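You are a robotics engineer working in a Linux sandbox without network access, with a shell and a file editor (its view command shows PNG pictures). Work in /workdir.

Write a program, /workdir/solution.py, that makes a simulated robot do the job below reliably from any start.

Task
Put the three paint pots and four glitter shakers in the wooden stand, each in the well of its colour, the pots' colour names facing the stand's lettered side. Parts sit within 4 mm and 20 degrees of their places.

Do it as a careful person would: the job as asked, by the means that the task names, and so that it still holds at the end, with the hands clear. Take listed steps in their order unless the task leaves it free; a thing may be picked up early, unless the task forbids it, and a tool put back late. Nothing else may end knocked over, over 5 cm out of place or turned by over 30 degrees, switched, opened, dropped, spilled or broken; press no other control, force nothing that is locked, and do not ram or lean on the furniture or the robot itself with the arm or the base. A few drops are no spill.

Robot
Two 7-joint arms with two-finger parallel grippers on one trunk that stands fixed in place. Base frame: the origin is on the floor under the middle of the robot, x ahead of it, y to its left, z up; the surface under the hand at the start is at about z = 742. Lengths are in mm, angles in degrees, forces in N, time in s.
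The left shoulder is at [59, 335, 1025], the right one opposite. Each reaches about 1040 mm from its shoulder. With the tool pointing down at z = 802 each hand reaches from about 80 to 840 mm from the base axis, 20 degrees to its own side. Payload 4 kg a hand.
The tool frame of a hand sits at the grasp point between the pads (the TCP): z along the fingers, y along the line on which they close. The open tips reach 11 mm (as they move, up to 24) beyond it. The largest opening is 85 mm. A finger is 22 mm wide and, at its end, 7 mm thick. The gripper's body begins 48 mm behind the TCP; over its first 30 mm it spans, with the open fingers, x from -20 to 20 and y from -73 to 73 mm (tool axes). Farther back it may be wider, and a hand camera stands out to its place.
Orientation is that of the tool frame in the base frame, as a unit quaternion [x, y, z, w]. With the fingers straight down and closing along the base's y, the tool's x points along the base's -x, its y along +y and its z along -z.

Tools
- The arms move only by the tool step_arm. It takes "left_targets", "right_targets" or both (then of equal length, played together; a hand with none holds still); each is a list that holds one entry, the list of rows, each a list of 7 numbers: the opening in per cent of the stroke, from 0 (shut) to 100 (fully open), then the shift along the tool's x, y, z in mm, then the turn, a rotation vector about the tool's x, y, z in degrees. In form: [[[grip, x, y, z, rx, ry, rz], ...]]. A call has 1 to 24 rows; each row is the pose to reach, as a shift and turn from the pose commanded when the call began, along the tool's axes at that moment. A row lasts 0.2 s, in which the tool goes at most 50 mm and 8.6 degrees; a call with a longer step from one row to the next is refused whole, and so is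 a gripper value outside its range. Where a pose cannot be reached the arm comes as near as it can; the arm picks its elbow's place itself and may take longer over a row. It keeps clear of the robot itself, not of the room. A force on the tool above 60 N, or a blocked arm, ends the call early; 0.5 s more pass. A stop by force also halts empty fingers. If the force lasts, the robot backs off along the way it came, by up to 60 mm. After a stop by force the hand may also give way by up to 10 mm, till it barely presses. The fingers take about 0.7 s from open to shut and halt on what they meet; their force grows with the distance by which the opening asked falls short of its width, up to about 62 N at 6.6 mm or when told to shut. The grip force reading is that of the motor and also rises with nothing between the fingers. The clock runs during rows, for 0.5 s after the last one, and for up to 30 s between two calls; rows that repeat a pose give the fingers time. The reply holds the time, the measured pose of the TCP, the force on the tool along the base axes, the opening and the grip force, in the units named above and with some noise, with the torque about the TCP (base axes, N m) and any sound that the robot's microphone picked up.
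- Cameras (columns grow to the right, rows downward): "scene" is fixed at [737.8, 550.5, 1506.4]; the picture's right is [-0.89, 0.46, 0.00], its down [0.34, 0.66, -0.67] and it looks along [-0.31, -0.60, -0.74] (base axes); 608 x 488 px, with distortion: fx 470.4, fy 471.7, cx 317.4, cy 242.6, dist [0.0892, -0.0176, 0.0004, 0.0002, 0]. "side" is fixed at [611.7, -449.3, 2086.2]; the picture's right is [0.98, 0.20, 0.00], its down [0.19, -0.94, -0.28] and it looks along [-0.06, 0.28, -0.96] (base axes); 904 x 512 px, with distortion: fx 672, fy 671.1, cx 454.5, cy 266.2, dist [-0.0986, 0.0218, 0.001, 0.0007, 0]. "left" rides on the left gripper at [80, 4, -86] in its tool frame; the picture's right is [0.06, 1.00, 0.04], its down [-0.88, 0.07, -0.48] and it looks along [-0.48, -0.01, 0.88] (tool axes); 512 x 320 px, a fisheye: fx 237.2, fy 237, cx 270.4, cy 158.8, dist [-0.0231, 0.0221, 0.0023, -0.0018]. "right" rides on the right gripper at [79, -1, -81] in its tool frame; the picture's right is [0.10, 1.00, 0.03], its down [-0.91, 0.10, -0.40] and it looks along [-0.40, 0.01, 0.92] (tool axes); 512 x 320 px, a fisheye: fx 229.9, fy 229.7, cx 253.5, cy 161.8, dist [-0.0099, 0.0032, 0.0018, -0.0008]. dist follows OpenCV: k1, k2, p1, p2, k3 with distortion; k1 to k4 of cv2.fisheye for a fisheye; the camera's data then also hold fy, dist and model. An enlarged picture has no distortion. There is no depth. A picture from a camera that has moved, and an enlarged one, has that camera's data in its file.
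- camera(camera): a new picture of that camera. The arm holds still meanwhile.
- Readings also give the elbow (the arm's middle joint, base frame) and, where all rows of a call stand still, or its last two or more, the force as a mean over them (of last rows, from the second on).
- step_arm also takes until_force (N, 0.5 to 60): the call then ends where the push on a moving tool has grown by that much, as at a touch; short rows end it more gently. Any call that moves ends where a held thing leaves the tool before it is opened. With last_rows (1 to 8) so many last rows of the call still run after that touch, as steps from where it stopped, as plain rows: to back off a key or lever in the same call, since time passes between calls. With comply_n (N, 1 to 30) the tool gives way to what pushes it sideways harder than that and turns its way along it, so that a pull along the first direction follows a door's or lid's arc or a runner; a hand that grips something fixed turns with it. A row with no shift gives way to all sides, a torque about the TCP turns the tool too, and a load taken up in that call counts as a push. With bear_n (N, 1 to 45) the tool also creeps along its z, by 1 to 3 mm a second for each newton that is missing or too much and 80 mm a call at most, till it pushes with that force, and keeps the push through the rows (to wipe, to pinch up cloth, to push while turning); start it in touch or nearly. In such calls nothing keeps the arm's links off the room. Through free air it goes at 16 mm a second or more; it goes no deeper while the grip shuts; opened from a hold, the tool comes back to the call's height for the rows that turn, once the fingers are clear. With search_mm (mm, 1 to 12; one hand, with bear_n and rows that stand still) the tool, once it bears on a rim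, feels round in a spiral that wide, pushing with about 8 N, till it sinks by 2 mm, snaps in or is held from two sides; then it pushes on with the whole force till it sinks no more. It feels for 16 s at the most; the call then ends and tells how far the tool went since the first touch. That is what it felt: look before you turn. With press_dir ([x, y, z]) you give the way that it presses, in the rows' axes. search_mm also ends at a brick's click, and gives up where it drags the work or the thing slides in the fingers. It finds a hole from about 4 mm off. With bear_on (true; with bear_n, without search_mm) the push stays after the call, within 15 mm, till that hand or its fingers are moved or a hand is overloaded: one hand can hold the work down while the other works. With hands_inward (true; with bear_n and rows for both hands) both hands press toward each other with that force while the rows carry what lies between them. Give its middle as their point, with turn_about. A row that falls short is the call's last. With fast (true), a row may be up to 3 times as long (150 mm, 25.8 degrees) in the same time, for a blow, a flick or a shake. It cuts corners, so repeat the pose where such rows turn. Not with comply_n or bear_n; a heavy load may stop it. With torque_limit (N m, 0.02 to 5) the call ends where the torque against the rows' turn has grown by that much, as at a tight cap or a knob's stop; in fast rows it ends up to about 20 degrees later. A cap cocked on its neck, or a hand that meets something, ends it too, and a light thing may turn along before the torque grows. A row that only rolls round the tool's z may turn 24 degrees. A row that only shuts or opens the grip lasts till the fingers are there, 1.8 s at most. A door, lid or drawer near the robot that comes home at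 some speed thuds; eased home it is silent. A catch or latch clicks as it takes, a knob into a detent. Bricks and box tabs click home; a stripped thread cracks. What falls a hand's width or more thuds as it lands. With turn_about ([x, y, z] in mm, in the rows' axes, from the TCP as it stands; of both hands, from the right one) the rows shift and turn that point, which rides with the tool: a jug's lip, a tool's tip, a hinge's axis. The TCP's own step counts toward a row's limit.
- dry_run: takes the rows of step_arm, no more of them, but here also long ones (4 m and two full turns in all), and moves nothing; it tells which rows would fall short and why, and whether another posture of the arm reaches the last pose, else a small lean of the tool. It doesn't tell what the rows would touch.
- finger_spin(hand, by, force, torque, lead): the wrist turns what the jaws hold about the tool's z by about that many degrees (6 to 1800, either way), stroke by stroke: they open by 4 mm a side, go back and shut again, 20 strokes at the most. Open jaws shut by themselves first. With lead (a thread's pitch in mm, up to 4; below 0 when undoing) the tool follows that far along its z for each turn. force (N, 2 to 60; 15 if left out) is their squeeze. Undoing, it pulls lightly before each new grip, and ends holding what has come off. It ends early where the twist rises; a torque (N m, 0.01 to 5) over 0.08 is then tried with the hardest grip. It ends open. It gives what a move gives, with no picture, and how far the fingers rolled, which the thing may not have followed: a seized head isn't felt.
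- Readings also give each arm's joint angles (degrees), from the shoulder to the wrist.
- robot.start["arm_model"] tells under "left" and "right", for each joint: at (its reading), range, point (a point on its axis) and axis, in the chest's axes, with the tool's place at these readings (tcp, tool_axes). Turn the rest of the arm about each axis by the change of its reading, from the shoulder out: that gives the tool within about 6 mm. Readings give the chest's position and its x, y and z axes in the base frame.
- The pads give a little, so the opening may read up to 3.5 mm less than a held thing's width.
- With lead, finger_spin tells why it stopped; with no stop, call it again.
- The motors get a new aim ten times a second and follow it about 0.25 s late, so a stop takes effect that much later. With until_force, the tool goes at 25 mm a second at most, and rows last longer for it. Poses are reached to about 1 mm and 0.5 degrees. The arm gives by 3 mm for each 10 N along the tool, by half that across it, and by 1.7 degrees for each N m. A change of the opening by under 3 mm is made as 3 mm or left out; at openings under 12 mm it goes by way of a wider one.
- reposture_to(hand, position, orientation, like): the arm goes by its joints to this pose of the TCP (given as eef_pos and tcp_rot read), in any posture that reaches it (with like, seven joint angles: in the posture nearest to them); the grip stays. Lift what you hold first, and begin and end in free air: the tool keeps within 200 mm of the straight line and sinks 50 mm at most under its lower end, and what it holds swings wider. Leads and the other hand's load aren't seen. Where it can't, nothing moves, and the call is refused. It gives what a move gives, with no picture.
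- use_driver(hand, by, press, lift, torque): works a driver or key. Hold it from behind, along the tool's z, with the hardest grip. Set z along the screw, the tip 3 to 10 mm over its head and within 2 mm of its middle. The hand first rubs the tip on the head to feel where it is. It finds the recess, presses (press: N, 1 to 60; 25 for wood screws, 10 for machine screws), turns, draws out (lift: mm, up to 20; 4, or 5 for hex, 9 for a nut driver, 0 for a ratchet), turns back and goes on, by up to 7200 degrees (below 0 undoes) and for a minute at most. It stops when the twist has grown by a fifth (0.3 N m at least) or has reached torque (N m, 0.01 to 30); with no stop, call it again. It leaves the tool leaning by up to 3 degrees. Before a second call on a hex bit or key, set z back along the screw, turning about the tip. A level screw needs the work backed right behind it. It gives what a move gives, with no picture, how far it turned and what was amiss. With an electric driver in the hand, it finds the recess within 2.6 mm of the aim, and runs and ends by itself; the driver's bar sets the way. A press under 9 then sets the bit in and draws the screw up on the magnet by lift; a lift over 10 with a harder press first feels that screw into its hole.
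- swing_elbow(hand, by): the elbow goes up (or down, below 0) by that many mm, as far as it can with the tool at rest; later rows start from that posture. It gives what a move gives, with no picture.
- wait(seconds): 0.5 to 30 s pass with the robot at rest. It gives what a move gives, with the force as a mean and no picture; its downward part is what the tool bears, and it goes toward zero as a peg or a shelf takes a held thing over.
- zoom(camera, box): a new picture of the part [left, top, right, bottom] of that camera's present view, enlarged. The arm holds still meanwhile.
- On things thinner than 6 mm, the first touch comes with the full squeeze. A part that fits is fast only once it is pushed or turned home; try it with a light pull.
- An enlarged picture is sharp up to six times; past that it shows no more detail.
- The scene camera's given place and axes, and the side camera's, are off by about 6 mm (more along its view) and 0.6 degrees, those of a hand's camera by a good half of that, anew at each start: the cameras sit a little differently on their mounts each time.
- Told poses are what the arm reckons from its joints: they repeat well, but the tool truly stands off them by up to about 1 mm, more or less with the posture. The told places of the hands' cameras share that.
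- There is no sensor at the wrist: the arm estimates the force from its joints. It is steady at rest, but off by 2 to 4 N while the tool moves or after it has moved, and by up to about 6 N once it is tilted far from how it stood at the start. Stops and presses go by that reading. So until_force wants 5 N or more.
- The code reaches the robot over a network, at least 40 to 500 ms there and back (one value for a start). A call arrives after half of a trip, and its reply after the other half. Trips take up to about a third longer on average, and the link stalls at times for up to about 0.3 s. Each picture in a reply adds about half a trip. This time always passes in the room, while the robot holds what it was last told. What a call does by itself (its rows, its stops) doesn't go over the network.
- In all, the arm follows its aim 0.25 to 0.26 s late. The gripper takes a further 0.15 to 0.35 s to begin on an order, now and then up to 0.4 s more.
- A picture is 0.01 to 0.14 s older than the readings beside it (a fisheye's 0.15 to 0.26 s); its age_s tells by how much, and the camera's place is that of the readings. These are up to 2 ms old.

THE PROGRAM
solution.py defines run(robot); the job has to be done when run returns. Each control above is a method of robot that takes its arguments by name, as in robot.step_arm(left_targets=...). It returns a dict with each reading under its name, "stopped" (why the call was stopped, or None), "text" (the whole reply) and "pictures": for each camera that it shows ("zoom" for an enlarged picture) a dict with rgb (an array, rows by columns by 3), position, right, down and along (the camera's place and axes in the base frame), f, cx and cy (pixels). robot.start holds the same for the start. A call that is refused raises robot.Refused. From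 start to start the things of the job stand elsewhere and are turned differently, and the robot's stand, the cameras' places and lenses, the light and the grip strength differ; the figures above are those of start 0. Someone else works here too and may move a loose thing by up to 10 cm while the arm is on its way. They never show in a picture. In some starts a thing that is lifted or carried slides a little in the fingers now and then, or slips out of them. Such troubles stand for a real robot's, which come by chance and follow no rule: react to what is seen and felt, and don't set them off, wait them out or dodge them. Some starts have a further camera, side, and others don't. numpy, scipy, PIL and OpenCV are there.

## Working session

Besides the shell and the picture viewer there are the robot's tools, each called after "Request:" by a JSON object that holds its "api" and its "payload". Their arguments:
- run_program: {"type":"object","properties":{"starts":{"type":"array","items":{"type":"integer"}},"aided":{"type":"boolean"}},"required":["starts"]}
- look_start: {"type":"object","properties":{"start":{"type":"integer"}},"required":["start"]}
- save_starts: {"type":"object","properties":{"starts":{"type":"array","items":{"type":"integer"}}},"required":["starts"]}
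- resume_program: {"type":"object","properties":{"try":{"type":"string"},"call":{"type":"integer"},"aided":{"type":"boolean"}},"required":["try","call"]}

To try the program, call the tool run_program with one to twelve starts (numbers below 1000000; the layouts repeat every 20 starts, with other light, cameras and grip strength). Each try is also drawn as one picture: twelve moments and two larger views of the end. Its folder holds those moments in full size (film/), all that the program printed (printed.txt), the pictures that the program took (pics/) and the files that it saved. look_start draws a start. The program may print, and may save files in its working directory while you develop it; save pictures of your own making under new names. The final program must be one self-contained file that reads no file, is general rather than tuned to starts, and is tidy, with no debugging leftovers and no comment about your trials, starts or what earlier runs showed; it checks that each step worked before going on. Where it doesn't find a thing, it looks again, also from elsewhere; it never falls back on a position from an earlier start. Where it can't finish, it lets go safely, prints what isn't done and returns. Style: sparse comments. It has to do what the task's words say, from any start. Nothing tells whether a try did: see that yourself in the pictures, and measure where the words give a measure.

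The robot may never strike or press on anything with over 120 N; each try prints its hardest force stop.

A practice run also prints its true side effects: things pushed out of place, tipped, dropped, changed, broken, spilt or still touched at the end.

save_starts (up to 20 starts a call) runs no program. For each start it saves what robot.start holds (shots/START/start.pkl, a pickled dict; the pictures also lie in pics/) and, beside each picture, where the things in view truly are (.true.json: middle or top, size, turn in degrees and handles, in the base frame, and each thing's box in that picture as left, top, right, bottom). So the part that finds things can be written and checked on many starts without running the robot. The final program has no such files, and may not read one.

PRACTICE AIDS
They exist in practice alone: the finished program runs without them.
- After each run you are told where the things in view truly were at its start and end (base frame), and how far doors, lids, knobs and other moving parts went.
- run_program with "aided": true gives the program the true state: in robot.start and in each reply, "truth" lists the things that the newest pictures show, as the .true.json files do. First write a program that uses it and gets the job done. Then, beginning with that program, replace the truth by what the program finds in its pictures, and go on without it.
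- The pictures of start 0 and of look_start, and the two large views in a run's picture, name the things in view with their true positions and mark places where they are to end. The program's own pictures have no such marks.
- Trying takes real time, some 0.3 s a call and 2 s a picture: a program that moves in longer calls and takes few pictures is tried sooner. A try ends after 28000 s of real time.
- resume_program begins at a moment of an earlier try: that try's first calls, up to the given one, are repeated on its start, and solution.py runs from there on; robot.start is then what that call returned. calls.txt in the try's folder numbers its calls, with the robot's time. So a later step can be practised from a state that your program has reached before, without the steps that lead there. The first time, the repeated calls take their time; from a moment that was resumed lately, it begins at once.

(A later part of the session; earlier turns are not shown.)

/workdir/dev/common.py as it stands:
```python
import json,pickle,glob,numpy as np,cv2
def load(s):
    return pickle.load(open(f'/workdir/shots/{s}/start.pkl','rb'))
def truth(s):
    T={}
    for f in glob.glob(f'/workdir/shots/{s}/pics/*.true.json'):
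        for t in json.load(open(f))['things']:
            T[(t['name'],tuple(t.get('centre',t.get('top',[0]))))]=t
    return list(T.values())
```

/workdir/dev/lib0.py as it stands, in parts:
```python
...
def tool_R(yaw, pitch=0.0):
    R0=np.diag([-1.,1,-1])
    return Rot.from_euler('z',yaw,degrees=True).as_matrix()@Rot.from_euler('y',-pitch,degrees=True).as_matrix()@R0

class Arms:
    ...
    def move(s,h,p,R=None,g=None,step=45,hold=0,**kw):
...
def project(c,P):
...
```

```bash
cd /workdir && ls runs/002_start0 runs/002_start0/pics && cat runs/002_start0/calls.txt | cut -c1-200 && head -c 1500 runs/002_start0/printed.txt; python3 - <<'E'
import pickle,cv2,numpy as np
z=pickle.load(open('runs/002_start0/z.pkl','rb'))
ims=[cv2.resize(p['rgb'],(512,512)) for p in z]
cv2.imwrite('dev/a.png',np.vstack([np.hstack(ims[:3]),np.hstack(ims[3:])])[...,::-1])
E
```

```text
runs/002_start0:
calls.txt
film
film.png
pics
printed.txt
solution.py
z.pkl

runs/002_start0/pics:
000_left.json
000_left.png
000_right.json
000_right.png
000_scene.json
000_scene.png
000_side.json
000_side.png
001_zoom.json
001_zoom.png
002_zoom.json
002_zoom.png
003_zoom.json
003_zoom.png
004_zoom.json
004_zoom.png
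006_right.json
006_right.png
007_zoom.json
007_zoom.png
010_left.json
010_left.png
011_zoom.json
011_zoom.png
1 0.2 s zoom
2 0.7 s zoom
3 1.1 s zoom
4 1.6 s zoom
5 3.9 s step_arm
6 4.2 s camera
7 4.6 s zoom
8 6.4 s step_arm
9 6.7 s camera
10 7.1 s zoom
1.0605781078338623 2.67 times; it has an f, cx and cy of its own {'position': array([ 407.9, -244.3, 1108.2]), 'right': array([-0.0923,  0.9954, -0.026 ]), 'down': array([0.9114, 0.0949, 0.4003]), 'along': array([ 0.4009,  0.0132, -0.9161]), 'f': 613.1, 'cx': 48.7, 'cy': 174.9, 'age_s': 0.187, 'rgb': (512, 512, 3)}
0.8375868797302246 4.15 times; it has an f, cx and cy of its own {'position': array([ 407.9, -244.5, 1108.2]), 'right': array([-0.0917,  0.9954, -0.026 ]), 'down': array([0.9117, 0.0945, 0.3999]), 'along': array([ 0.4005,  0.0129, -0.9162]), 'f': 954.0, 'cx': 643.1, 'cy': 444.3, 'age_s': 0.194, 'rgb': (512, 512, 3)}
0.9260404109954834 4.00 times; it has an f, cx and cy of its own {'position': array([ 355.3,  151.9, 1133.7]), 'right': array([-0.0584,  0.9972, -0.0453]), 'down': array([0.8765, 0.0729, 0.4758]), 'along': array([ 0.4778, -0.012 , -0.8784]), 'f': 949.1, 'cx': 159.8, 'cy': 141.8, 'age_s': 0.218, 'rgb': (512, 512, 3)}
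0.9692389965057373 4.05 times; it has an f, cx and cy of its own {'position': array([ 611.7, -449.3, 2086.2]), 'right': array([0.9806, 0.1958, 0.    ]), 'down': array([ 0.1878, -0.9403, -0.2837]), 'along': array([-0.0556,  0.2782, -0.9589]), 'f': 2722.3, 'cx': 380.6, 'cy': 122.8, 'age_s': 0.097, 'rgb': (513, 904, 3)}
right [ 400 -140  900] -> [399.7, -139.4, 900.1] [0.001, 0.976, 0.0, 0.217] [11.2, 17.4, -37.6, 129.5, 60.5, 33.0, 82.7] [1.3, -2.0, 0.1] 85.2 None 3.9 []
time_s: 3.9
left_eef_pos: [435.9, 146.7, 1048.2]
left_tcp_rot: [0.0, 1.0,
```

View /workdir/dev/a.png

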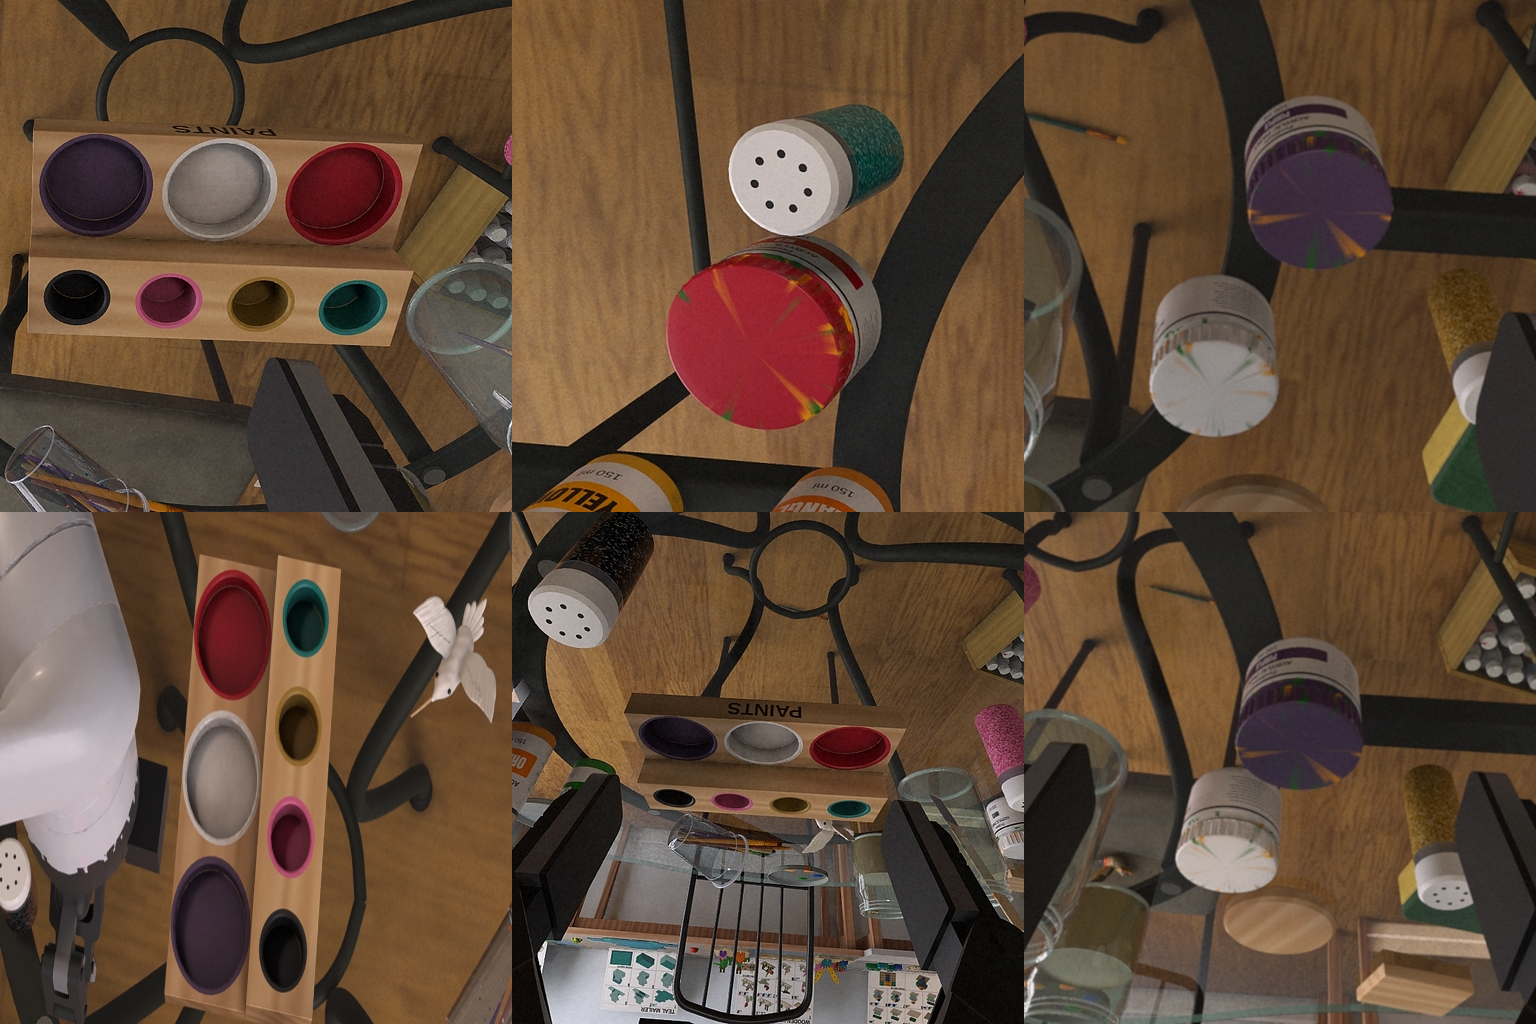

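```bash
cd /workdir && cat dev/lib0.py > solution.py; cat >> solution.py <<'E'
def run(robot):
    A=Arms(robot); out=[]
    def z(cam,P,half):
        c=robot.camera(camera=cam)['pictures'][cam]
        u,v=project(c,P)[0]
        o=robot.zoom(camera=cam,box=[int(u-half),int(v-half*.5),int(u+half),int(v+half*.5)])
        out.append(o['pictures']['zoom']); return o
    for box in ([0,0,512,320],[60,0,452,200],[100,0,412,60],[100,-100,412,160]):
        try:
            o=robot.zoom(camera='right',box=box); p=o['pictures']['zoom']; print(box,o['text'],p['f'],p['cx'],p['cy'],p['rgb'].shape); out.append(p)
        except robot.Refused as e: print(box,e)
    print(robot.dry_run(left_targets=[[[100,0,0,0,0,0,-90],[100,-400,0,0,0,0,-90],[100,0,0,0,0,0,-180],[100,0,0,0,0,0,-270],[100,0,0,0,0,0,-350]]]))
    A.move('left',[669,170,950],tool_R(140))
    A.move('left',[669,170,820])
    z('left',[669,170,780],80)
    A.move('left',[669,170,793],step=10)
    o=A.move('left',[669,170,793],g=0,hold=1); print(o['left_grasp_force'])
    A.move('left',[669,170,980])
    z('left',[669,170,970],110)
    A.move('left',[520,170,980],tool_R(0))
    A.move('right',[520,-130,1010],tool_R(-90,-60))
    for y in (0,90,180,270):
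        A.move('left',[520,170,980],tool_R(y))
        if y<100: z('right',[520,170,1040],75)
        z('right',[520,170,960],25)
    A.move('right',[480,-400,1050],tool_R(-90,0))
    A.move('left',[520,170,980],tool_R(150))
    A.move('left',[558,-133,900],tool_R(140-82))
    A.move('left',[558,-133,850])
    o=z('left',[558,-133,800],110)
    print([t for t in o['truth'] if 'white' in t['name']])
    pickle.dump(out,open('z.pkl','wb'))
E
```

```text
(no output)
```

Request:
{"api": "run_program", "payload": {"starts": [0], "aided": true}}

```text
start 0: the program crashed; ended at 25 s after 19 calls; force stops 0; side effects: pot white is still touched; pot white/cap is still touched; picture: runs/003_start0/film.png
truly, at the start (base frame, mm): paint stand middle [585.0, -131.0, 767.0], turned -86.0 degrees; pot of red paint middle [523.0, -378.0, 767.0], turned -89.0 degrees; pot of white paint middle [669.0, 170.0, 767.0], turned -4.0 degrees; pot of purple paint middle [566.0, 206.0, 767.0], turned -50.0 degrees; teal glitter shaker middle [460.0, -355.0, 781.0], turned -29.0 degrees; gold glitter shaker middle [642.0, 291.0, 781.0], turned -91.0 degrees; pink glitter shaker middle [516.0, 59.0, 781.0], turned 14.0 degrees; black glitter shaker middle [394.0, -225.0, 781.0], turned -136.0 degrees; bottle cap middle [613.0, -367.0, 859.0], turned -99.0 degrees; bottle cap middle [672.0, -320.0, 859.0], turned -43.0 degrees; pot lid middle [523.0, -378.0, 789.0], turned -89.0 degrees; bottle of orange paint middle [613.0, -367.0, 803.0], turned -99.0 degrees; pot lid middle [566.0, 206.0, 789.0], turned -50.0 degrees; bottle cap middle [616.0, -458.0, 859.0], turned -91.0 degrees; bottle of green paint middle [672.0, -320.0, 803.0], turned -43.0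 degrees; wooden stirring stick middle [630.0, 73.0, 815.0], turned -6.0 degrees
truly, at the end (base frame, mm): paint stand middle [585.0, -131.0, 767.0], turned -86.0 degrees; pot of red paint middle [523.0, -378.0, 767.0], turned -89.0 degrees; pot of white paint middle [520.0, 170.0, 954.0], turned -144.0 degrees; pot of purple paint middle [566.0, 206.0, 767.0], turned -50.0 degrees; teal glitter shaker middle [460.0, -355.0, 781.0], turned -29.0 degrees; gold glitter shaker middle [642.0, 291.0, 781.0], turned -91.0 degrees; pink glitter shaker middle [516.0, 59.0, 781.0], turned 14.0 degrees; black glitter shaker middle [394.0, -225.0, 781.0], turned -136.0 degrees; pot lid middle [520.0, 170.0, 976.0], turned -144.0 degrees; pot lid middle [566.0, 206.0, 789.0], turned -50.0 degrees; wooden stirring stick middle [630.0, 73.0, 815.0], turned -6.0 degrees; brush jar middle [639.0, 61.0, 799.0], turned -14.0 degrees; bottle cap middle [672.0, -320.0, 859.0], turned -43.0 degrees; bottle cap middle [613.0, -367.0, 859.0], turned -99.0 degrees; bottle of green paint middle [672.0, -320.0, 803.0], turned -43.0 degrees; mixing beaker middle [527.0, 434.0, 792.0], turned 88.0 degrees
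[60.0, 60.0, 12.0], 'yaw': -50.0, 'tilt': 0, 'foot_top_z': [783.0, 795.0]}, {'name': 'bottle cap', 'centre': [616.0, -458.0, 859.0], 'size': [27.0, 27.0, 19.0], 'yaw': -91.0, 'tilt': 0, 'foot_top_z': [849.0, 868.0]}, {'name': 'bottle of green paint', 'centre': [672.0, -320.0, 803.0], 'size': [46.0, 46.0, 123.0], 'yaw': -43.0, 'tilt': 0, 'foot_top_z': [742.0, 865.0]}, {'name': 'wooden stirring stick', 'centre': [630.0, 73.0, 815.0], 'size': [149.0, 17.0, 2.0], 'yaw': -6.0, 'tilt': 67, 'foot_top_z': [746.0, 885.0]}], 'pictures': {}}
left [669 170 950] -> [668.9, 169.8, 950.2] [0.94, -0.341, -0.003, 0.003] [10.7, 50.0, -10.5, 47.5, 7.8, 83.4, 21.5] [1.8, -0.4, -1.2] 85.2 None 6.3 []
left [669 170 820] -> [669.1, 170.3, 820.6] [0.94, -0.342, -0.001, 0.001] [10.3, 56.0, -9.7, 59.5, 8.7, 65.3, 20.6] [0.5, -0.9, -0.4] 85.2 None 7.7 []
left [669 170 793] -> [669.3, 170.2, 793.1] [0.94, -0.342, -0.002, 0.002] [10.4, 58.0, -9.5, 60.7, 8.9, 62.3, 20.4] [1.3, -0.1, -0.4] 85.2 None 10.1 []
left [669 170 793] -> [669.2, 170.1, 793.0] [0.94, -0.342, -0.002, 0.002] [10.4, 58.0, -9.5, 60.7, 8.9, 62.3, 20.4] [1.6, 0.1, -0.4] 59.6 None 12.6 []
60.6
left [669 170 980] -> [668.4, 169.9, 979.8] [0.939, -0.343, -0.003, 0.003] [11.1, 49.4, -10.1, 43.1, 7.4, 88.3, 22.1] [1.3, -0.8, -2.2] 59.6 None 14.3 []
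left [520 170 980] -> [519.9, 170.1, 979.9] [-0.003, 1.0, 0.002, 0.0] [-7.4, 34.4, -45.2, 82.0, 24.8, 73.9, 140.0] [1.0, -0.4, -1.6] 59.6 None 19.7 []
right [ 520 -130 1010] -> [519.6, -130.0, 1010.0] [0.612, 0.611, 0.354, -0.355] [-44.0, 50.6, -62.4, 97.4, -22.3, 49.6, 99.9] [1.1, 2.0, 0.6] 85.2 None 23.3 []
left [520 170 980] -> [519.9, 169.7, 980.2] [-0.003, 1.0, 0.002, 0.0] [-7.3, 34.3, -45.2, 82.0, 24.8, 73.9, 139.9] [0.5, 0.8, -1.7] 59.6 None 24.3 []
Traceback (most recent call last):
  File "solution.py", line 65, in run
    if y<100: z('right',[520,170,1040],75)
              ~^^^^^^^^^^^^^^^^^^^^^^^^^^^
  File "solution.py", line 47, in z
    o=robot.zoom(camera=cam,box=[int(u-half),int(v-half*.5),int(u+half),int(v+half*.5)])
Refused: -35 is not a number from 0 to 320
```

```bash
cd /workdir && head -c 1500 runs/003_start0/printed.txt; sed -i 's/u,v=project(c,P)\[0\]/u,v=project(c,P)[0]; v=np.clip(v,half*.5+1,319-half*.5); u=np.clip(u,half+1,511-half)/; s/\[520,-130,1010\],tool_R(-90,-60)/[520,-130,1010],tool_R(90,60)/; s/\[480,-400,1050\],tool_R(-90,0)/[480,-400,1050],tool_R(90,0)/' solution.py; python3 - <<'E'
s=open('/workdir/solution.py').read()
s=s.replace("    A.move('right',[520,-130,1010]","    A.move('right',[486,-243,1050],tool_R(-140));A.move('right',[486,-243,1050],tool_R(-270))\n    A.move('right',[520,-130,1010]")
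open('/workdir/solution.py','w').write(s)
E
```

```text
[0, 0, 512, 320] 0.52 times; it has an f, cx and cy of its own 119.4 255.8 255.8 (512, 512, 3)
[60, 0, 452, 200] 0.61 times; it has an f, cx and cy of its own 139.7 212.3 299.3 (512, 512, 3)
[100, 0, 412, 60] 1.07 times; it has an f, cx and cy of its own 245.5 249.5 448.2 (512, 512, 3)
[100, -100, 412, 160] -100 is not a number from 0 to 320
{'stopped': None, 'text': 'left hand would fall short: row 2, 3 (row 2: joint 4, 6 at its end (1 is at the shoulder); short by 147.0 mm and 0.0 degrees; another posture of the arm reaches the last pose)', 'left hand would fall short': 'row 2, 3 (row 2: joint 4, 6 at its end (1 is at the shoulder); short by 147.0 mm and 0.0 degrees; another posture of the arm reaches the last pose)', 'truth': [{'name': 'paint stand', 'centre': [585.0, -131.0, 767.0], 'size': [228.0, 126.0, 50.0], 'yaw': -86.0, 'tilt': 0, 'foot_top_z': [742.0, 792.0]}, {'name': 'pot of red paint', 'centre': [523.0, -378.0, 767.0], 'size': [60.0, 60.0, 50.0], 'yaw': -89.0, 'tilt': 0, 'foot_top_z': [742.0, 792.0]}, {'name': 'pot of white paint', 'centre': [669.0, 170.0, 767.0], 'size': [60.0, 60.0, 50.0], 'yaw': -4.0, 'tilt': 0, 'foot_top_z': [742.0, 792.0]}, {'name': 'pot of purple paint', 'centre': [566.0, 206.0, 767.0], 'size': [60.0, 60.0, 50.0], 'yaw': -50.0, 'tilt': 0, 'foot_top_z': [742.0, 792.0]}, {'name': 'teal glitter shaker', 'centre': [460.0, -355.0, 781.0], 'size': [32.0, 32.0, 78.0], 'yaw': -29.0, 'tilt': 0, 'foot_top_z': [742.0, 820.0]}, {'name': 'gold glitter 
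```

Request:
{"api": "run_program", "payload": {"starts": [0], "aided": true}}

```text
start 0: the program ran to its end; ended at 58 s after 40 calls; force stops 0; side effects: pot white is still touched; pot white/cap is still touched; picture: runs/004_start0/film.png
truly, at the start (base frame, mm): paint stand middle [585.0, -131.0, 767.0], turned -86.0 degrees; pot of red paint middle [523.0, -378.0, 767.0], turned -89.0 degrees; pot of white paint middle [669.0, 170.0, 767.0], turned -4.0 degrees; pot of purple paint middle [566.0, 206.0, 767.0], turned -50.0 degrees; teal glitter shaker middle [460.0, -355.0, 781.0], turned -29.0 degrees; gold glitter shaker middle [642.0, 291.0, 781.0], turned -91.0 degrees; pink glitter shaker middle [516.0, 59.0, 781.0], turned 14.0 degrees; black glitter shaker middle [394.0, -225.0, 781.0], turned -136.0 degrees; bottle cap middle [613.0, -367.0, 859.0], turned -99.0 degrees; bottle cap middle [672.0, -320.0, 859.0], turned -43.0 degrees; pot lid middle [523.0, -378.0, 789.0], turned -89.0 degrees; bottle of orange paint middle [613.0, -367.0, 803.0], turned -99.0 degrees; pot lid middle [566.0, 206.0, 789.0], turned -50.0 degrees; bottle cap middle [616.0, -458.0, 859.0], turned -91.0 degrees; bottle of green paint middle [672.0, -320.0, 803.0], turned -43.0 degrees; wooden stirring stick middle [630.0, 73.0, 815.0], turned -6.0 degrees
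truly, at the end (base frame, mm): paint stand middle [585.0, -131.0, 767.0], turned -86.0 degrees; pot of red paint middle [523.0, -378.0, 767.0], turned -89.0 degrees; pot of white paint middle [558.0, -134.0, 823.0], turned -86.0 degrees; pot of purple paint middle [566.0, 206.0, 767.0], turned -50.0 degrees; teal glitter shaker middle [460.0, -355.0, 781.0], turned -29.0 degrees; gold glitter shaker middle [642.0, 291.0, 781.0], turned -91.0 degrees; pink glitter shaker middle [516.0, 59.0, 781.0], turned 14.0 degrees; black glitter shaker middle [394.0, -225.0, 781.0], turned -136.0 degrees; pot lid middle [558.0, -133.0, 846.0], turned -86.0 degrees; bottle cap middle [672.0, -320.0, 859.0], turned -43.0 degrees; brush jar middle [639.0, 61.0, 799.0], turned -14.0 degrees; wooden stirring stick middle [630.0, 73.0, 815.0], turned -6.0 degrees; bottle of green paint middle [672.0, -320.0, 803.0], turned -43.0 degrees; bottle cap middle [613.0, -367.0, 859.0], turned -99.0 degrees; bare clay hummingbird middle [750.0, -34.0, 764.0], turned -119.0 degrees; bottle cap middle [616.0, -458.0, 859.0], turned -91.0 degrees
20.3] [0.2, -1.6, -1.1] 85.2 None 7.7 []
left [669 170 793] -> [668.9, 170.4, 792.0] [0.94, -0.341, -0.002, 0.001] [10.5, 58.0, -9.4, 60.8, 9.0, 62.1, 20.1] [0.9, -0.7, -0.3] 85.2 None 10.0 []
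left [669 170 793] -> [668.8, 170.1, 793.2] [0.94, -0.341, -0.002, 0.0] [10.5, 57.9, -9.4, 60.9, 9.0, 62.1, 20.1] [0.5, -0.5, 0.5] 59.6 None 12.3 []
60.2
left [669 170 980] -> [668.8, 169.8, 979.8] [0.94, -0.342, 0.0, 0.001] [11.1, 49.1, -10.0, 43.6, 7.4, 87.8, 22.0] [1.4, 0.0, -2.4] 59.6 None 14.1 []
left [520 170 980] -> [519.9, 170.7, 980.1] [0.001, 1.0, -0.001, 0.0] [-7.8, 34.4, -45.5, 82.1, 24.7, 73.7, 140.6] [1.3, -1.1, -2.1] 59.6 None 19.4 []
right [ 486 -243 1050] -> [485.8, -242.5, 1049.5] [0.941, 0.34, 0.0, 0.001] [-9.4, 20.3, -30.1, 83.8, 10.4, 78.5, 18.5] [1.9, -1.0, 0.0] 85.2 None 23.7 []
right [ 486 -243 1050] -> [485.8, -242.6, 1050.6] [-0.705, 0.709, -0.001, 0.001] [7.5, 17.8, -5.4, 84.4, 1.7, 77.9, -103.3] [2.2, -1.0, -0.2] 85.2 None 27.9 []
right [ 520 -130 1010] -> [520.2, -130.4, 1009.8] [0.614, -0.612, -0.354, -0.351] [-22.2, 35.7, -20.9, 97.8, -53.1, 67.3, -55.3] [1.0, 0.7, 0.2] 85.2 None 30.3 []
left [520 170 980] -> [519.9, 170.4, 979.7] [-0.001, 1.0, -0.001, -0.001] [-7.7, 34.4, -45.4, 82.0, 24.6, 73.8, 140.4] [0.8, 0.0, -2.2] 59.6 None 31.3 []
left [520 170 980] -> [519.9, 170.0, 979.9] [-0.707, 0.707, 0.0, 0.0] [4.6, 29.2, -23.1, 82.6, 11.8, 70.5, 61.0] [0.8, -0.4, -1.7] 59.6 None 36.3 []
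left [520 170 980] -> [520.1, 169.9, 979.4] [1.0, -0.001, -0.001, 0.0] [17.7, 27.4, -2.1, 83.0, 1.0, 69.7, -19.8] [1.9, -1.3, -2.1] 59.6 None 41.4 []
left [520 170 980] -> [520.0, 169.6, 980.0] [0.707, 0.707, -0.001, 0.0] [30.9, 27.6, 18.6, 83.6, -9.2, 70.4, -101.1] [1.5, 0.1, -1.3] 59.6 None 45.5 []
right [ 480 -400 1050] -> [480.6, -400.1, 1050.5] [-0.706, 0.708, -0.001, 0.004] [-11.3, 16.3, -1.9, 86.3, 0.1, 77.0, -80.7] [2.3, 0.0, 1.3] 85.2 None 48.7 []
left [520 170 980] -> [520.0, 170.8, 980.2] [0.966, -0.258, 0.0, 0.002] [13.1, 27.7, -9.0, 82.9, 4.2, 69.8, 7.3] [0.3, -1.7, -2.8] 59.6 None 52.6 []
left [ 558 -133  900] -> [558.2, -132.8, 900.4] [-0.486, 0.874, -0.001, 0.0] [36.6, 62.4, -25.6, 33.1, 22.5, 87.1, 71.5] [1.3, 0.9, 0.1] 59.6 None 55.8 []
left [ 558 -133  850] -> [558.6, -132.5, 849.2] [-0.486, 0.874, -0.001, 0.0] [35.7, 64.1, -25.1, 39.1, 22.9, 79.8, 70.3] [1.4, -0.5, -1.4] 59.6 None 57.0 []
[{'name': 'pot of white paint', 'centre': [558.0, -134.0, 823.0], 'size': [60.0, 60.0, 50.0], 'yaw': -86.0, 'tilt': 0, 'foot_top_z': [798.0, 848.0]}]
```

```bash
cd /workdir && cat >> dev/common.py <<'E'
def sheet(ims,name='/workdir/dev/a.png',cols=4,size=448):
    if isinstance(size,int): size=(size,size)
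    ims=[cv2.resize(np.ascontiguousarray(i if i.ndim==3 else np.dstack([i]*3)),size,interpolation=cv2.INTER_AREA) for i in ims]
    while len(ims)%cols: ims.append(ims[0]*0)
    cv2.imwrite(name,np.vstack([np.hstack(ims[i:i+cols]) for i in range(0,len(ims),cols)])[...,::-1])
E
python3 - <<'E'
import sys; sys.path.insert(0,'dev')
from common import *
z=pickle.load(open('runs/004_start0/z.pkl','rb'))
print([p['f'] for p in z])
sheet([p['rgb'] for p in z],size=480)
E
```

```text
[119.4, 139.7, 245.5, 712.0, 471.2, 707.2, 1910.0, 707.2, 1910.0, 1910.0, 1910.0, 495.1]
```

View /workdir/dev/a.png

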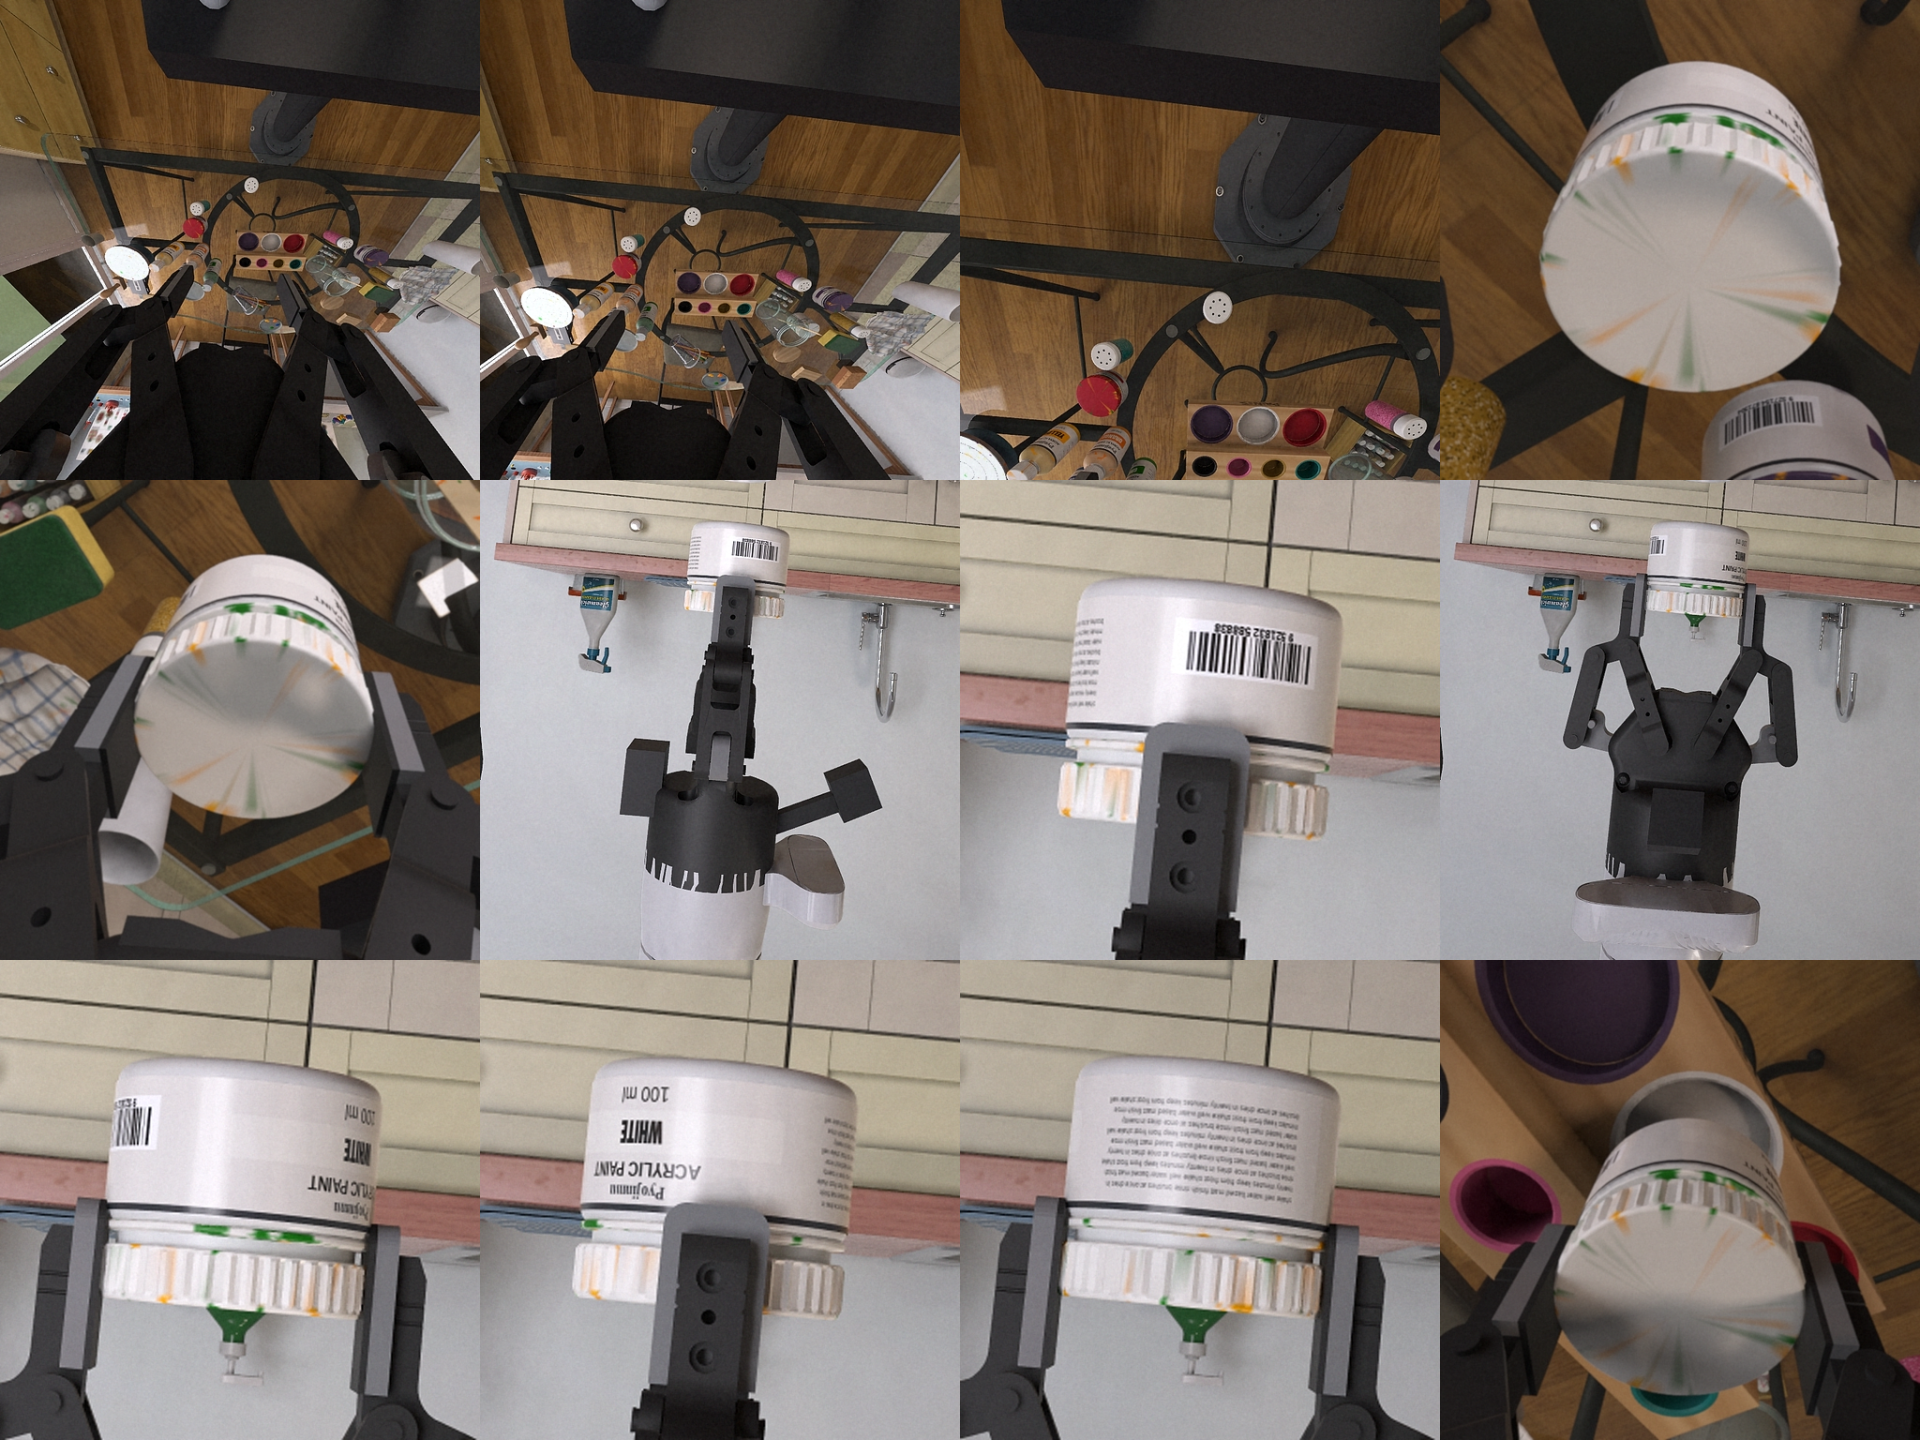

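```bash
cd /workdir && cat > dev/lib1.py <<'E'
import numpy as np, cv2, pickle, time
from scipy.spatial.transform import Rotation as Rot
HANDS=('left','right'); SIGN={'left':1,'right':-1}
def tool_R(yaw, pitch=0.0):
    return Rot.from_euler('ZY',[yaw,-pitch],degrees=True).as_matrix()@np.diag([-1.,1,-1])
def wrap(a): return (a+180)%360-180
def distort(c,x,y):
    k=c['dist']; r=np.hypot(x,y)+1e-9; th=np.arctan(r)
    td=th*(1+k[0]*th**2+k[1]*th**4+k[2]*th**6+k[3]*th**8)
    return c['f']*x/r*td+c['cx'],c['fy']*y/r*td+c['cy']
class Arms:
    def __init__(s,robot):
        s.r=robot; s.last=robot.start
        s.q={h:np.r_[robot.start[h+'_eef_pos'],0,0] for h in HANDS}
        s.g={h:100. for h in HANDS}
    def unwrap(s,h,q):
        az=np.degrees(np.arctan2(q[1]-330*SIGN[h],q[0]-60))+180*SIGN[h]
        q=np.array(q,float); q[3]=az+wrap(q[3]-az); return q
    def ok(s,h,q):
        az=np.degrees(np.arctan2(q[1]-330*SIGN[h],q[0]-60))+180*SIGN[h]
        w=np.array(q[:3])-309.5*tool_R(*q[3:])[:,2]-[60,330*SIGN[h],1025]
        return abs(wrap(q[3]-az))<160 and 300<np.linalg.norm(w)<715
    def move(s,goals,g=None,step=45,hold=0,**kw):
        goals={h:s.unwrap(h,q) for h,q in goals.items()}
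        n=max(int(np.ceil(max(1,np.linalg.norm((q-s.q[h])[:3])/step,np.linalg.norm((q-s.q[h])[3:])/8.4))) for h,q in goals.items())
        path={h:[s.q[h]+(q-s.q[h])*min(1,i/n) for i in range(1,n+1+hold)] for h,q in goals.items()}
        for a in range(0,n+hold,24):
            args={}
            for h in goals:
                if g is not None: s.g[h]=g
                R=tool_R(*s.q[h][3:])
                args[h+'_targets']=[[[float(s.g[h])]+(R.T@(q-s.q[h])[:3]).tolist()+Rot.from_matrix(R.T@tool_R(*q[3:])).as_rotvec(degrees=True).tolist() for q in path[h][a:a+24]]]
                s.q[h]=path[h][a:a+24][-1]
            o=s.r.step_arm(**args,**kw); s.last=o
            if o['stopped']: break
        for h in goals:
            e=Rot.from_matrix(Rot.from_quat(o[h+'_tcp_rot']).as_matrix()@tool_R(*s.q[h][3:]).T).as_rotvec(degrees=True)
            print(h,s.q[h].round(),(o[h+'_eef_pos']-s.q[h][:3]).round(1),e.round(1),np.round(o[h+'_joint angles']),o[h+'_force'],o[h+'_width'],o['stopped'],o['time_s'])
            if o['stopped']: s.q[h][:3]=o[h+'_eef_pos']
        return o
    def shot(s,h,P,half):
        c0=s.r.start['pictures'][h]; R0=Rot.from_quat(s.r.start[h+'_tcp_rot']).as_matrix()
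        R=tool_R(*s.q[h][3:])@R0.T
        X=np.array([c0['right'],c0['down'],c0['along']])@(R.T@(np.array(P)-s.q[h][:3])+s.r.start[h+'_eef_pos']-c0['position'])
        x,y=X[:2]/X[2]
        if half>5: half=half/X[2]*np.sqrt(1+x*x+y*y)
        u,v=distort(c0,np.array([x-half,x,x+half]),np.array([y,y,y]))
        v=np.clip(v.mean(),9,311)
        o=s.r.zoom(camera=h,box=[int(max(0,u[0])),int(v-8),int(min(512,u[2])),int(v+8)])
        p=o['pictures']['zoom']; p['hand']=h; p['q']=s.q[h].copy(); p['truth']=o.get('truth'); p['tcp']=s.last[h+'_eef_pos']; p['rot']=s.last[h+'_tcp_rot']; p['width']=s.last[h+'_width']
        return p
def cam_pose(cam,yaw,pitch):
    return np.r_[np.array(cam)-tool_R(yaw,pitch)@[80,0,-83],yaw,pitch]
E
cat dev/lib1.py > solution.py; cat >> solution.py <<'E'
def run(robot):
    A=Arms(robot); out=[]
    A.move({'left':[500,200,1000,120,0]})
    for i in range(4):
        c=robot.camera(camera='left')['pictures']['left']; print('cam',c['position'],c['along'])
    for i in range(3):
        o=robot.wait(seconds=.5); print(o['left_eef_pos'],o['left_tcp_rot'],o['left_force'])
    for i in range(5): A.move({'left':[500,200,1000,120,0]})
    for i in range(5): A.move({'left':[500,200+.5*i,1000,120,0]})
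    for i in range(5): A.move({'left':[500,200,1000-20*i,120,0]},step=8,hold=1)
    for i in range(3):
        o=robot.wait(seconds=.5); print(o['left_eef_pos'],o['left_tcp_rot'],o['left_force'])
E
```

```text
(no output)
```

Request:
{"api": "run_program", "payload": {"starts": [20], "aided": true}}

```text
start 20: the program ran to its end; ended at 26 s after 26 calls; force stops 0; side effects: none; picture: runs/005_start20/film.png
truly, at the start (base frame, mm): paint stand middle [585.0, -131.0, 767.0], turned -86.0 degrees; pot of red paint middle [523.0, -378.0, 767.0], turned -89.0 degrees; pot of white paint middle [669.0, 170.0, 767.0], turned -4.0 degrees; pot of purple paint middle [566.0, 206.0, 767.0], turned -50.0 degrees; teal glitter shaker middle [460.0, -355.0, 781.0], turned -29.0 degrees; gold glitter shaker middle [642.0, 291.0, 781.0], turned -91.0 degrees; pink glitter shaker middle [516.0, 59.0, 781.0], turned 14.0 degrees; black glitter shaker middle [394.0, -225.0, 781.0], turned -136.0 degrees; bottle cap middle [613.0, -367.0, 859.0], turned -99.0 degrees; pot lid middle [523.0, -378.0, 789.0], turned -89.0 degrees; bottle cap middle [672.0, -320.0, 859.0], turned -43.0 degrees; wooden stirring stick middle [630.0, 73.0, 815.0], turned -6.0 degrees; pot lid middle [566.0, 206.0, 789.0], turned -50.0 degrees; bottle cap middle [616.0, -458.0, 859.0], turned -91.0 degrees; bottle of orange paint middle [613.0, -367.0, 803.0], turned -99.0 degrees; brush jar middle [639.0, 61.0, 799.0], turned -14.0 degrees
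truly, at the end (base frame, mm): paint stand middle [585.0, -131.0, 767.0], turned -86.0 degrees; pot of red paint middle [523.0, -378.0, 767.0], turned -89.0 degrees; pot of white paint middle [669.0, 170.0, 767.0], turned -4.0 degrees; pot of purple paint middle [566.0, 206.0, 767.0], turned -50.0 degrees; teal glitter shaker middle [460.0, -355.0, 781.0], turned -29.0 degrees; gold glitter shaker middle [642.0, 291.0, 781.0], turned -91.0 degrees; pink glitter shaker middle [516.0, 59.0, 781.0], turned 14.0 degrees; black glitter shaker middle [394.0, -225.0, 781.0], turned -136.0 degrees; pot lid middle [566.0, 206.0, 789.0], turned -50.0 degrees; wooden stirring stick middle [630.0, 73.0, 815.0], turned -6.0 degrees; pot lid middle [669.0, 170.0, 789.0], turned -4.0 degrees; brush jar middle [639.0, 61.0, 799.0], turned -14.0 degrees; bottle cap middle [613.0, -367.0, 859.0], turned -99.0 degrees; mixing beaker middle [527.0, 434.0, 792.0], turned 88.0 degrees; pot lid middle [523.0, -378.0, 789.0], turned -89.0 degrees; bottle cap middle [672.0, -320.0, 859.0], turned -43.0 degrees

cam [ 542.3  132.9 1084.8] [-0.2365  0.2961 -0.9254]
cam [ 542.2  132.8 1084.9] [-0.2361  0.2963 -0.9254]
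cam [ 542.1  132.8 1085. ] [-0.2359  0.2964 -0.9254]
[500.0, 200.2, 1000.2] [0.864, -0.503, 0.0, -0.001] [1.5, 0.9, 0.6]
[500.0, 200.2, 1000.2] [0.864, -0.503, 0.0, -0.001] [1.4, 0.8, 0.6]
[500.0, 200.2, 1000.2] [0.864, -0.503, 0.0, -0.001] [1.4, 0.9, 0.6]
left [ 500.  200. 1000.  120.    0.] [0.  0.2 0.2] [ 0.1 -0.1 -0.4] [19. 22.  3. 87. -1. 71. 45.] [1.5, 0.8, 0.6] 85.3 None 8.4
left [ 500.  200. 1000.  120.    0.] [0.  0.2 0.2] [ 0.1 -0.1 -0.4] [19. 22.  3. 87. -1. 71. 45.] [1.5, 0.9, 0.6] 85.3 None 9.2
left [ 500.  200. 1000.  120.    0.] [0.  0.2 0.2] [ 0.1 -0.1 -0.4] [19. 22.  3. 87. -1. 71. 45.] [1.5, 1.0, 0.5] 85.3 None 10.0
left [ 500.  200. 1000.  120.    0.] [0.  0.2 0.2] [ 0.1 -0.1 -0.4] [19. 22.  3. 87. -1. 71. 45.] [1.5, 0.9, 0.6] 85.3 None 10.8
left [ 500.  200. 1000.  120.    0.] [0.  0.2 0.2] [ 0.1 -0.1 -0.4] [19. 22.  3. 87. -1. 71. 45.] [1.4, 0.9, 0.6] 85.3 None 11.6
left [ 500.  200. 1000.  120.    0.] [0.  0.2 0.2] [ 0.1 -0.1 -0.4] [19. 22.  3. 87. -1. 71. 45.] [1.4, 0.9, 0.5] 85.3 None 12.4
left [ 500.  200. 1000.  120.    0.] [ 0.  -0.3  0.2] [ 0.1 -0.1 -0.4] [19. 22.  3. 87. -1. 71. 45.] [1.5, 0.9, 0.5] 85.3 None 13.2
left [ 500.  201. 1000.  120.    0.] [0.5 0.  0.2] [ 0.  -0.2 -0.3] [18. 22.  3. 87. -1. 71. 45.] [1.3, 0.6, 0.5] 85.3 None 14.0
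left [ 500.  202. 1000.  120.    0.] [ 0.5 -0.6  0.1] [ 0.  -0.2 -0.4] [18. 22.  3. 87. -1. 71. 45.] [1.4, 0.5, 0.4] 85.3 None 14.8
left [ 500.  202. 1000.  120.    0.] [0.8 0.  0.3] [ 0.1 -0.1 -0.3] [18. 22.  3. 87. -1. 71. 46.] [1.2, 0.7, 0.4] 85.3 None 15.6
left [ 500.  200. 1000.  120.    0.] [-0.1  0.1  0.3] [ 0.  -0.2 -0.4] [19. 22.  3. 87. -1. 71. 45.] [1.2, 2.2, 0.3] 85.3 None 16.6
left [500. 200. 980. 120.   0.] [ 0.2  0.  -0.1] [ 0.  -0.2 -0.4] [18. 24.  3. 89. -1. 67. 45.] [0.3, 0.7, 2.5] 85.3 None 18.0
left [500. 200. 960. 120.   0.] [ 0.2 -0.3  0.2] [ 0.  -0.2 -0.4] [18. 25.  3. 91. -1. 64. 45.] [0.0, 0.2, 1.1] 85.3 None 19.4
left [500. 200. 940. 120.   0.] [0.4 0.5 0.7] [ 0.  -0.2 -0.4] [20. 26.  5. 93. -2. 61. 46.] [-0.8, 0.7, 1.0] 85.3 None 20.8
left [500. 200. 920. 120.   0.] [0.4 0.3 0.2] [ 0.  -0.2 -0.4] [19. 27.  5. 95. -2. 58. 46.] [1.2, 0.5, 1.1] 85.3 None 22.2
[500.4, 200.3, 920.5] [0.864, -0.503, 0.001, -0.001] [1.1, 0.4, 1.1]
[500.4, 200.3, 920.5] [0.864, -0.503, 0.001, -0.001] [1.1, 0.4, 1.2]
[500.4, 200.3, 920.5] [0.864, -0.503, 0.001, -0.001] [1.1, 0.4, 1.2]
```

```bash
cd /workdir && cat dev/lib1.py > solution.py; cat >> solution.py <<'E'
L=[(340,90,80,0),(340,270,100,12),(340,450,150,-15),(540,470,250,0),(540,300,260,12),(540,120,220,-15),(740,120,170,-20),(750,290,180,-10),(740,450,200,-20)]
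def run(robot):
    A=Arms(robot); D={'start':robot.start,'survey':[],'label':[],'hover':[]}
    T={t['name']:t for t in robot.start['truth']}
    for i in range(9):
        l=L[i]; r=L[i//3*3+2-i%3]
        cams={'left':np.array([l[0],l[1],1140.]),'right':np.array([r[0],-r[1],1140.])}
        A.move({'left':cam_pose(cams['left'],l[2],l[3]),'right':cam_pose(cams['right'],-r[2],r[3])},hold=1)
        for h in HANDS:
            p=A.shot(h,np.r_[(cams[h][:2]+A.q[h][:2])/2,780],.8); D['survey'].append(p)
            T.update({t['name']:t for t in p['truth']})
    z0=T['paint stand']['foot_top_z'][0]
    park={'left':[350,480,1080,180,0],'right':[350,-480,1080,-180,0]}
    A.move(park)
    for h in HANDS:
        for n,t in T.items():
            if not n.startswith('pot of') or t['centre'][1]*SIGN[h]<0: continue
            c=np.array(t['centre'])
            az=np.degrees(np.arctan2(c[1]-330*SIGN[h],c[0]-60))
            for a,dy in ((0,35),(110,15),(250,-15)):
                yaw=az+a*SIGN[h]
                for pitch in (0,-10,-20):
                    q=cam_pose([c[0]-210*np.cos(np.radians(yaw)),c[1]-210*np.sin(np.radians(yaw)),z0+295-pitch],yaw+dy*SIGN[h],pitch)
                    if A.ok(h,q):
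                        A.move({h:q},hold=1); p=A.shot(h,c,50); p['name']=n; D['label'].append(p); break
        A.move({h:park[h]})
    pickle.dump(D,open('d.pkl','wb'))
    print('.'*1500)
E
```

```text
(no output)
```

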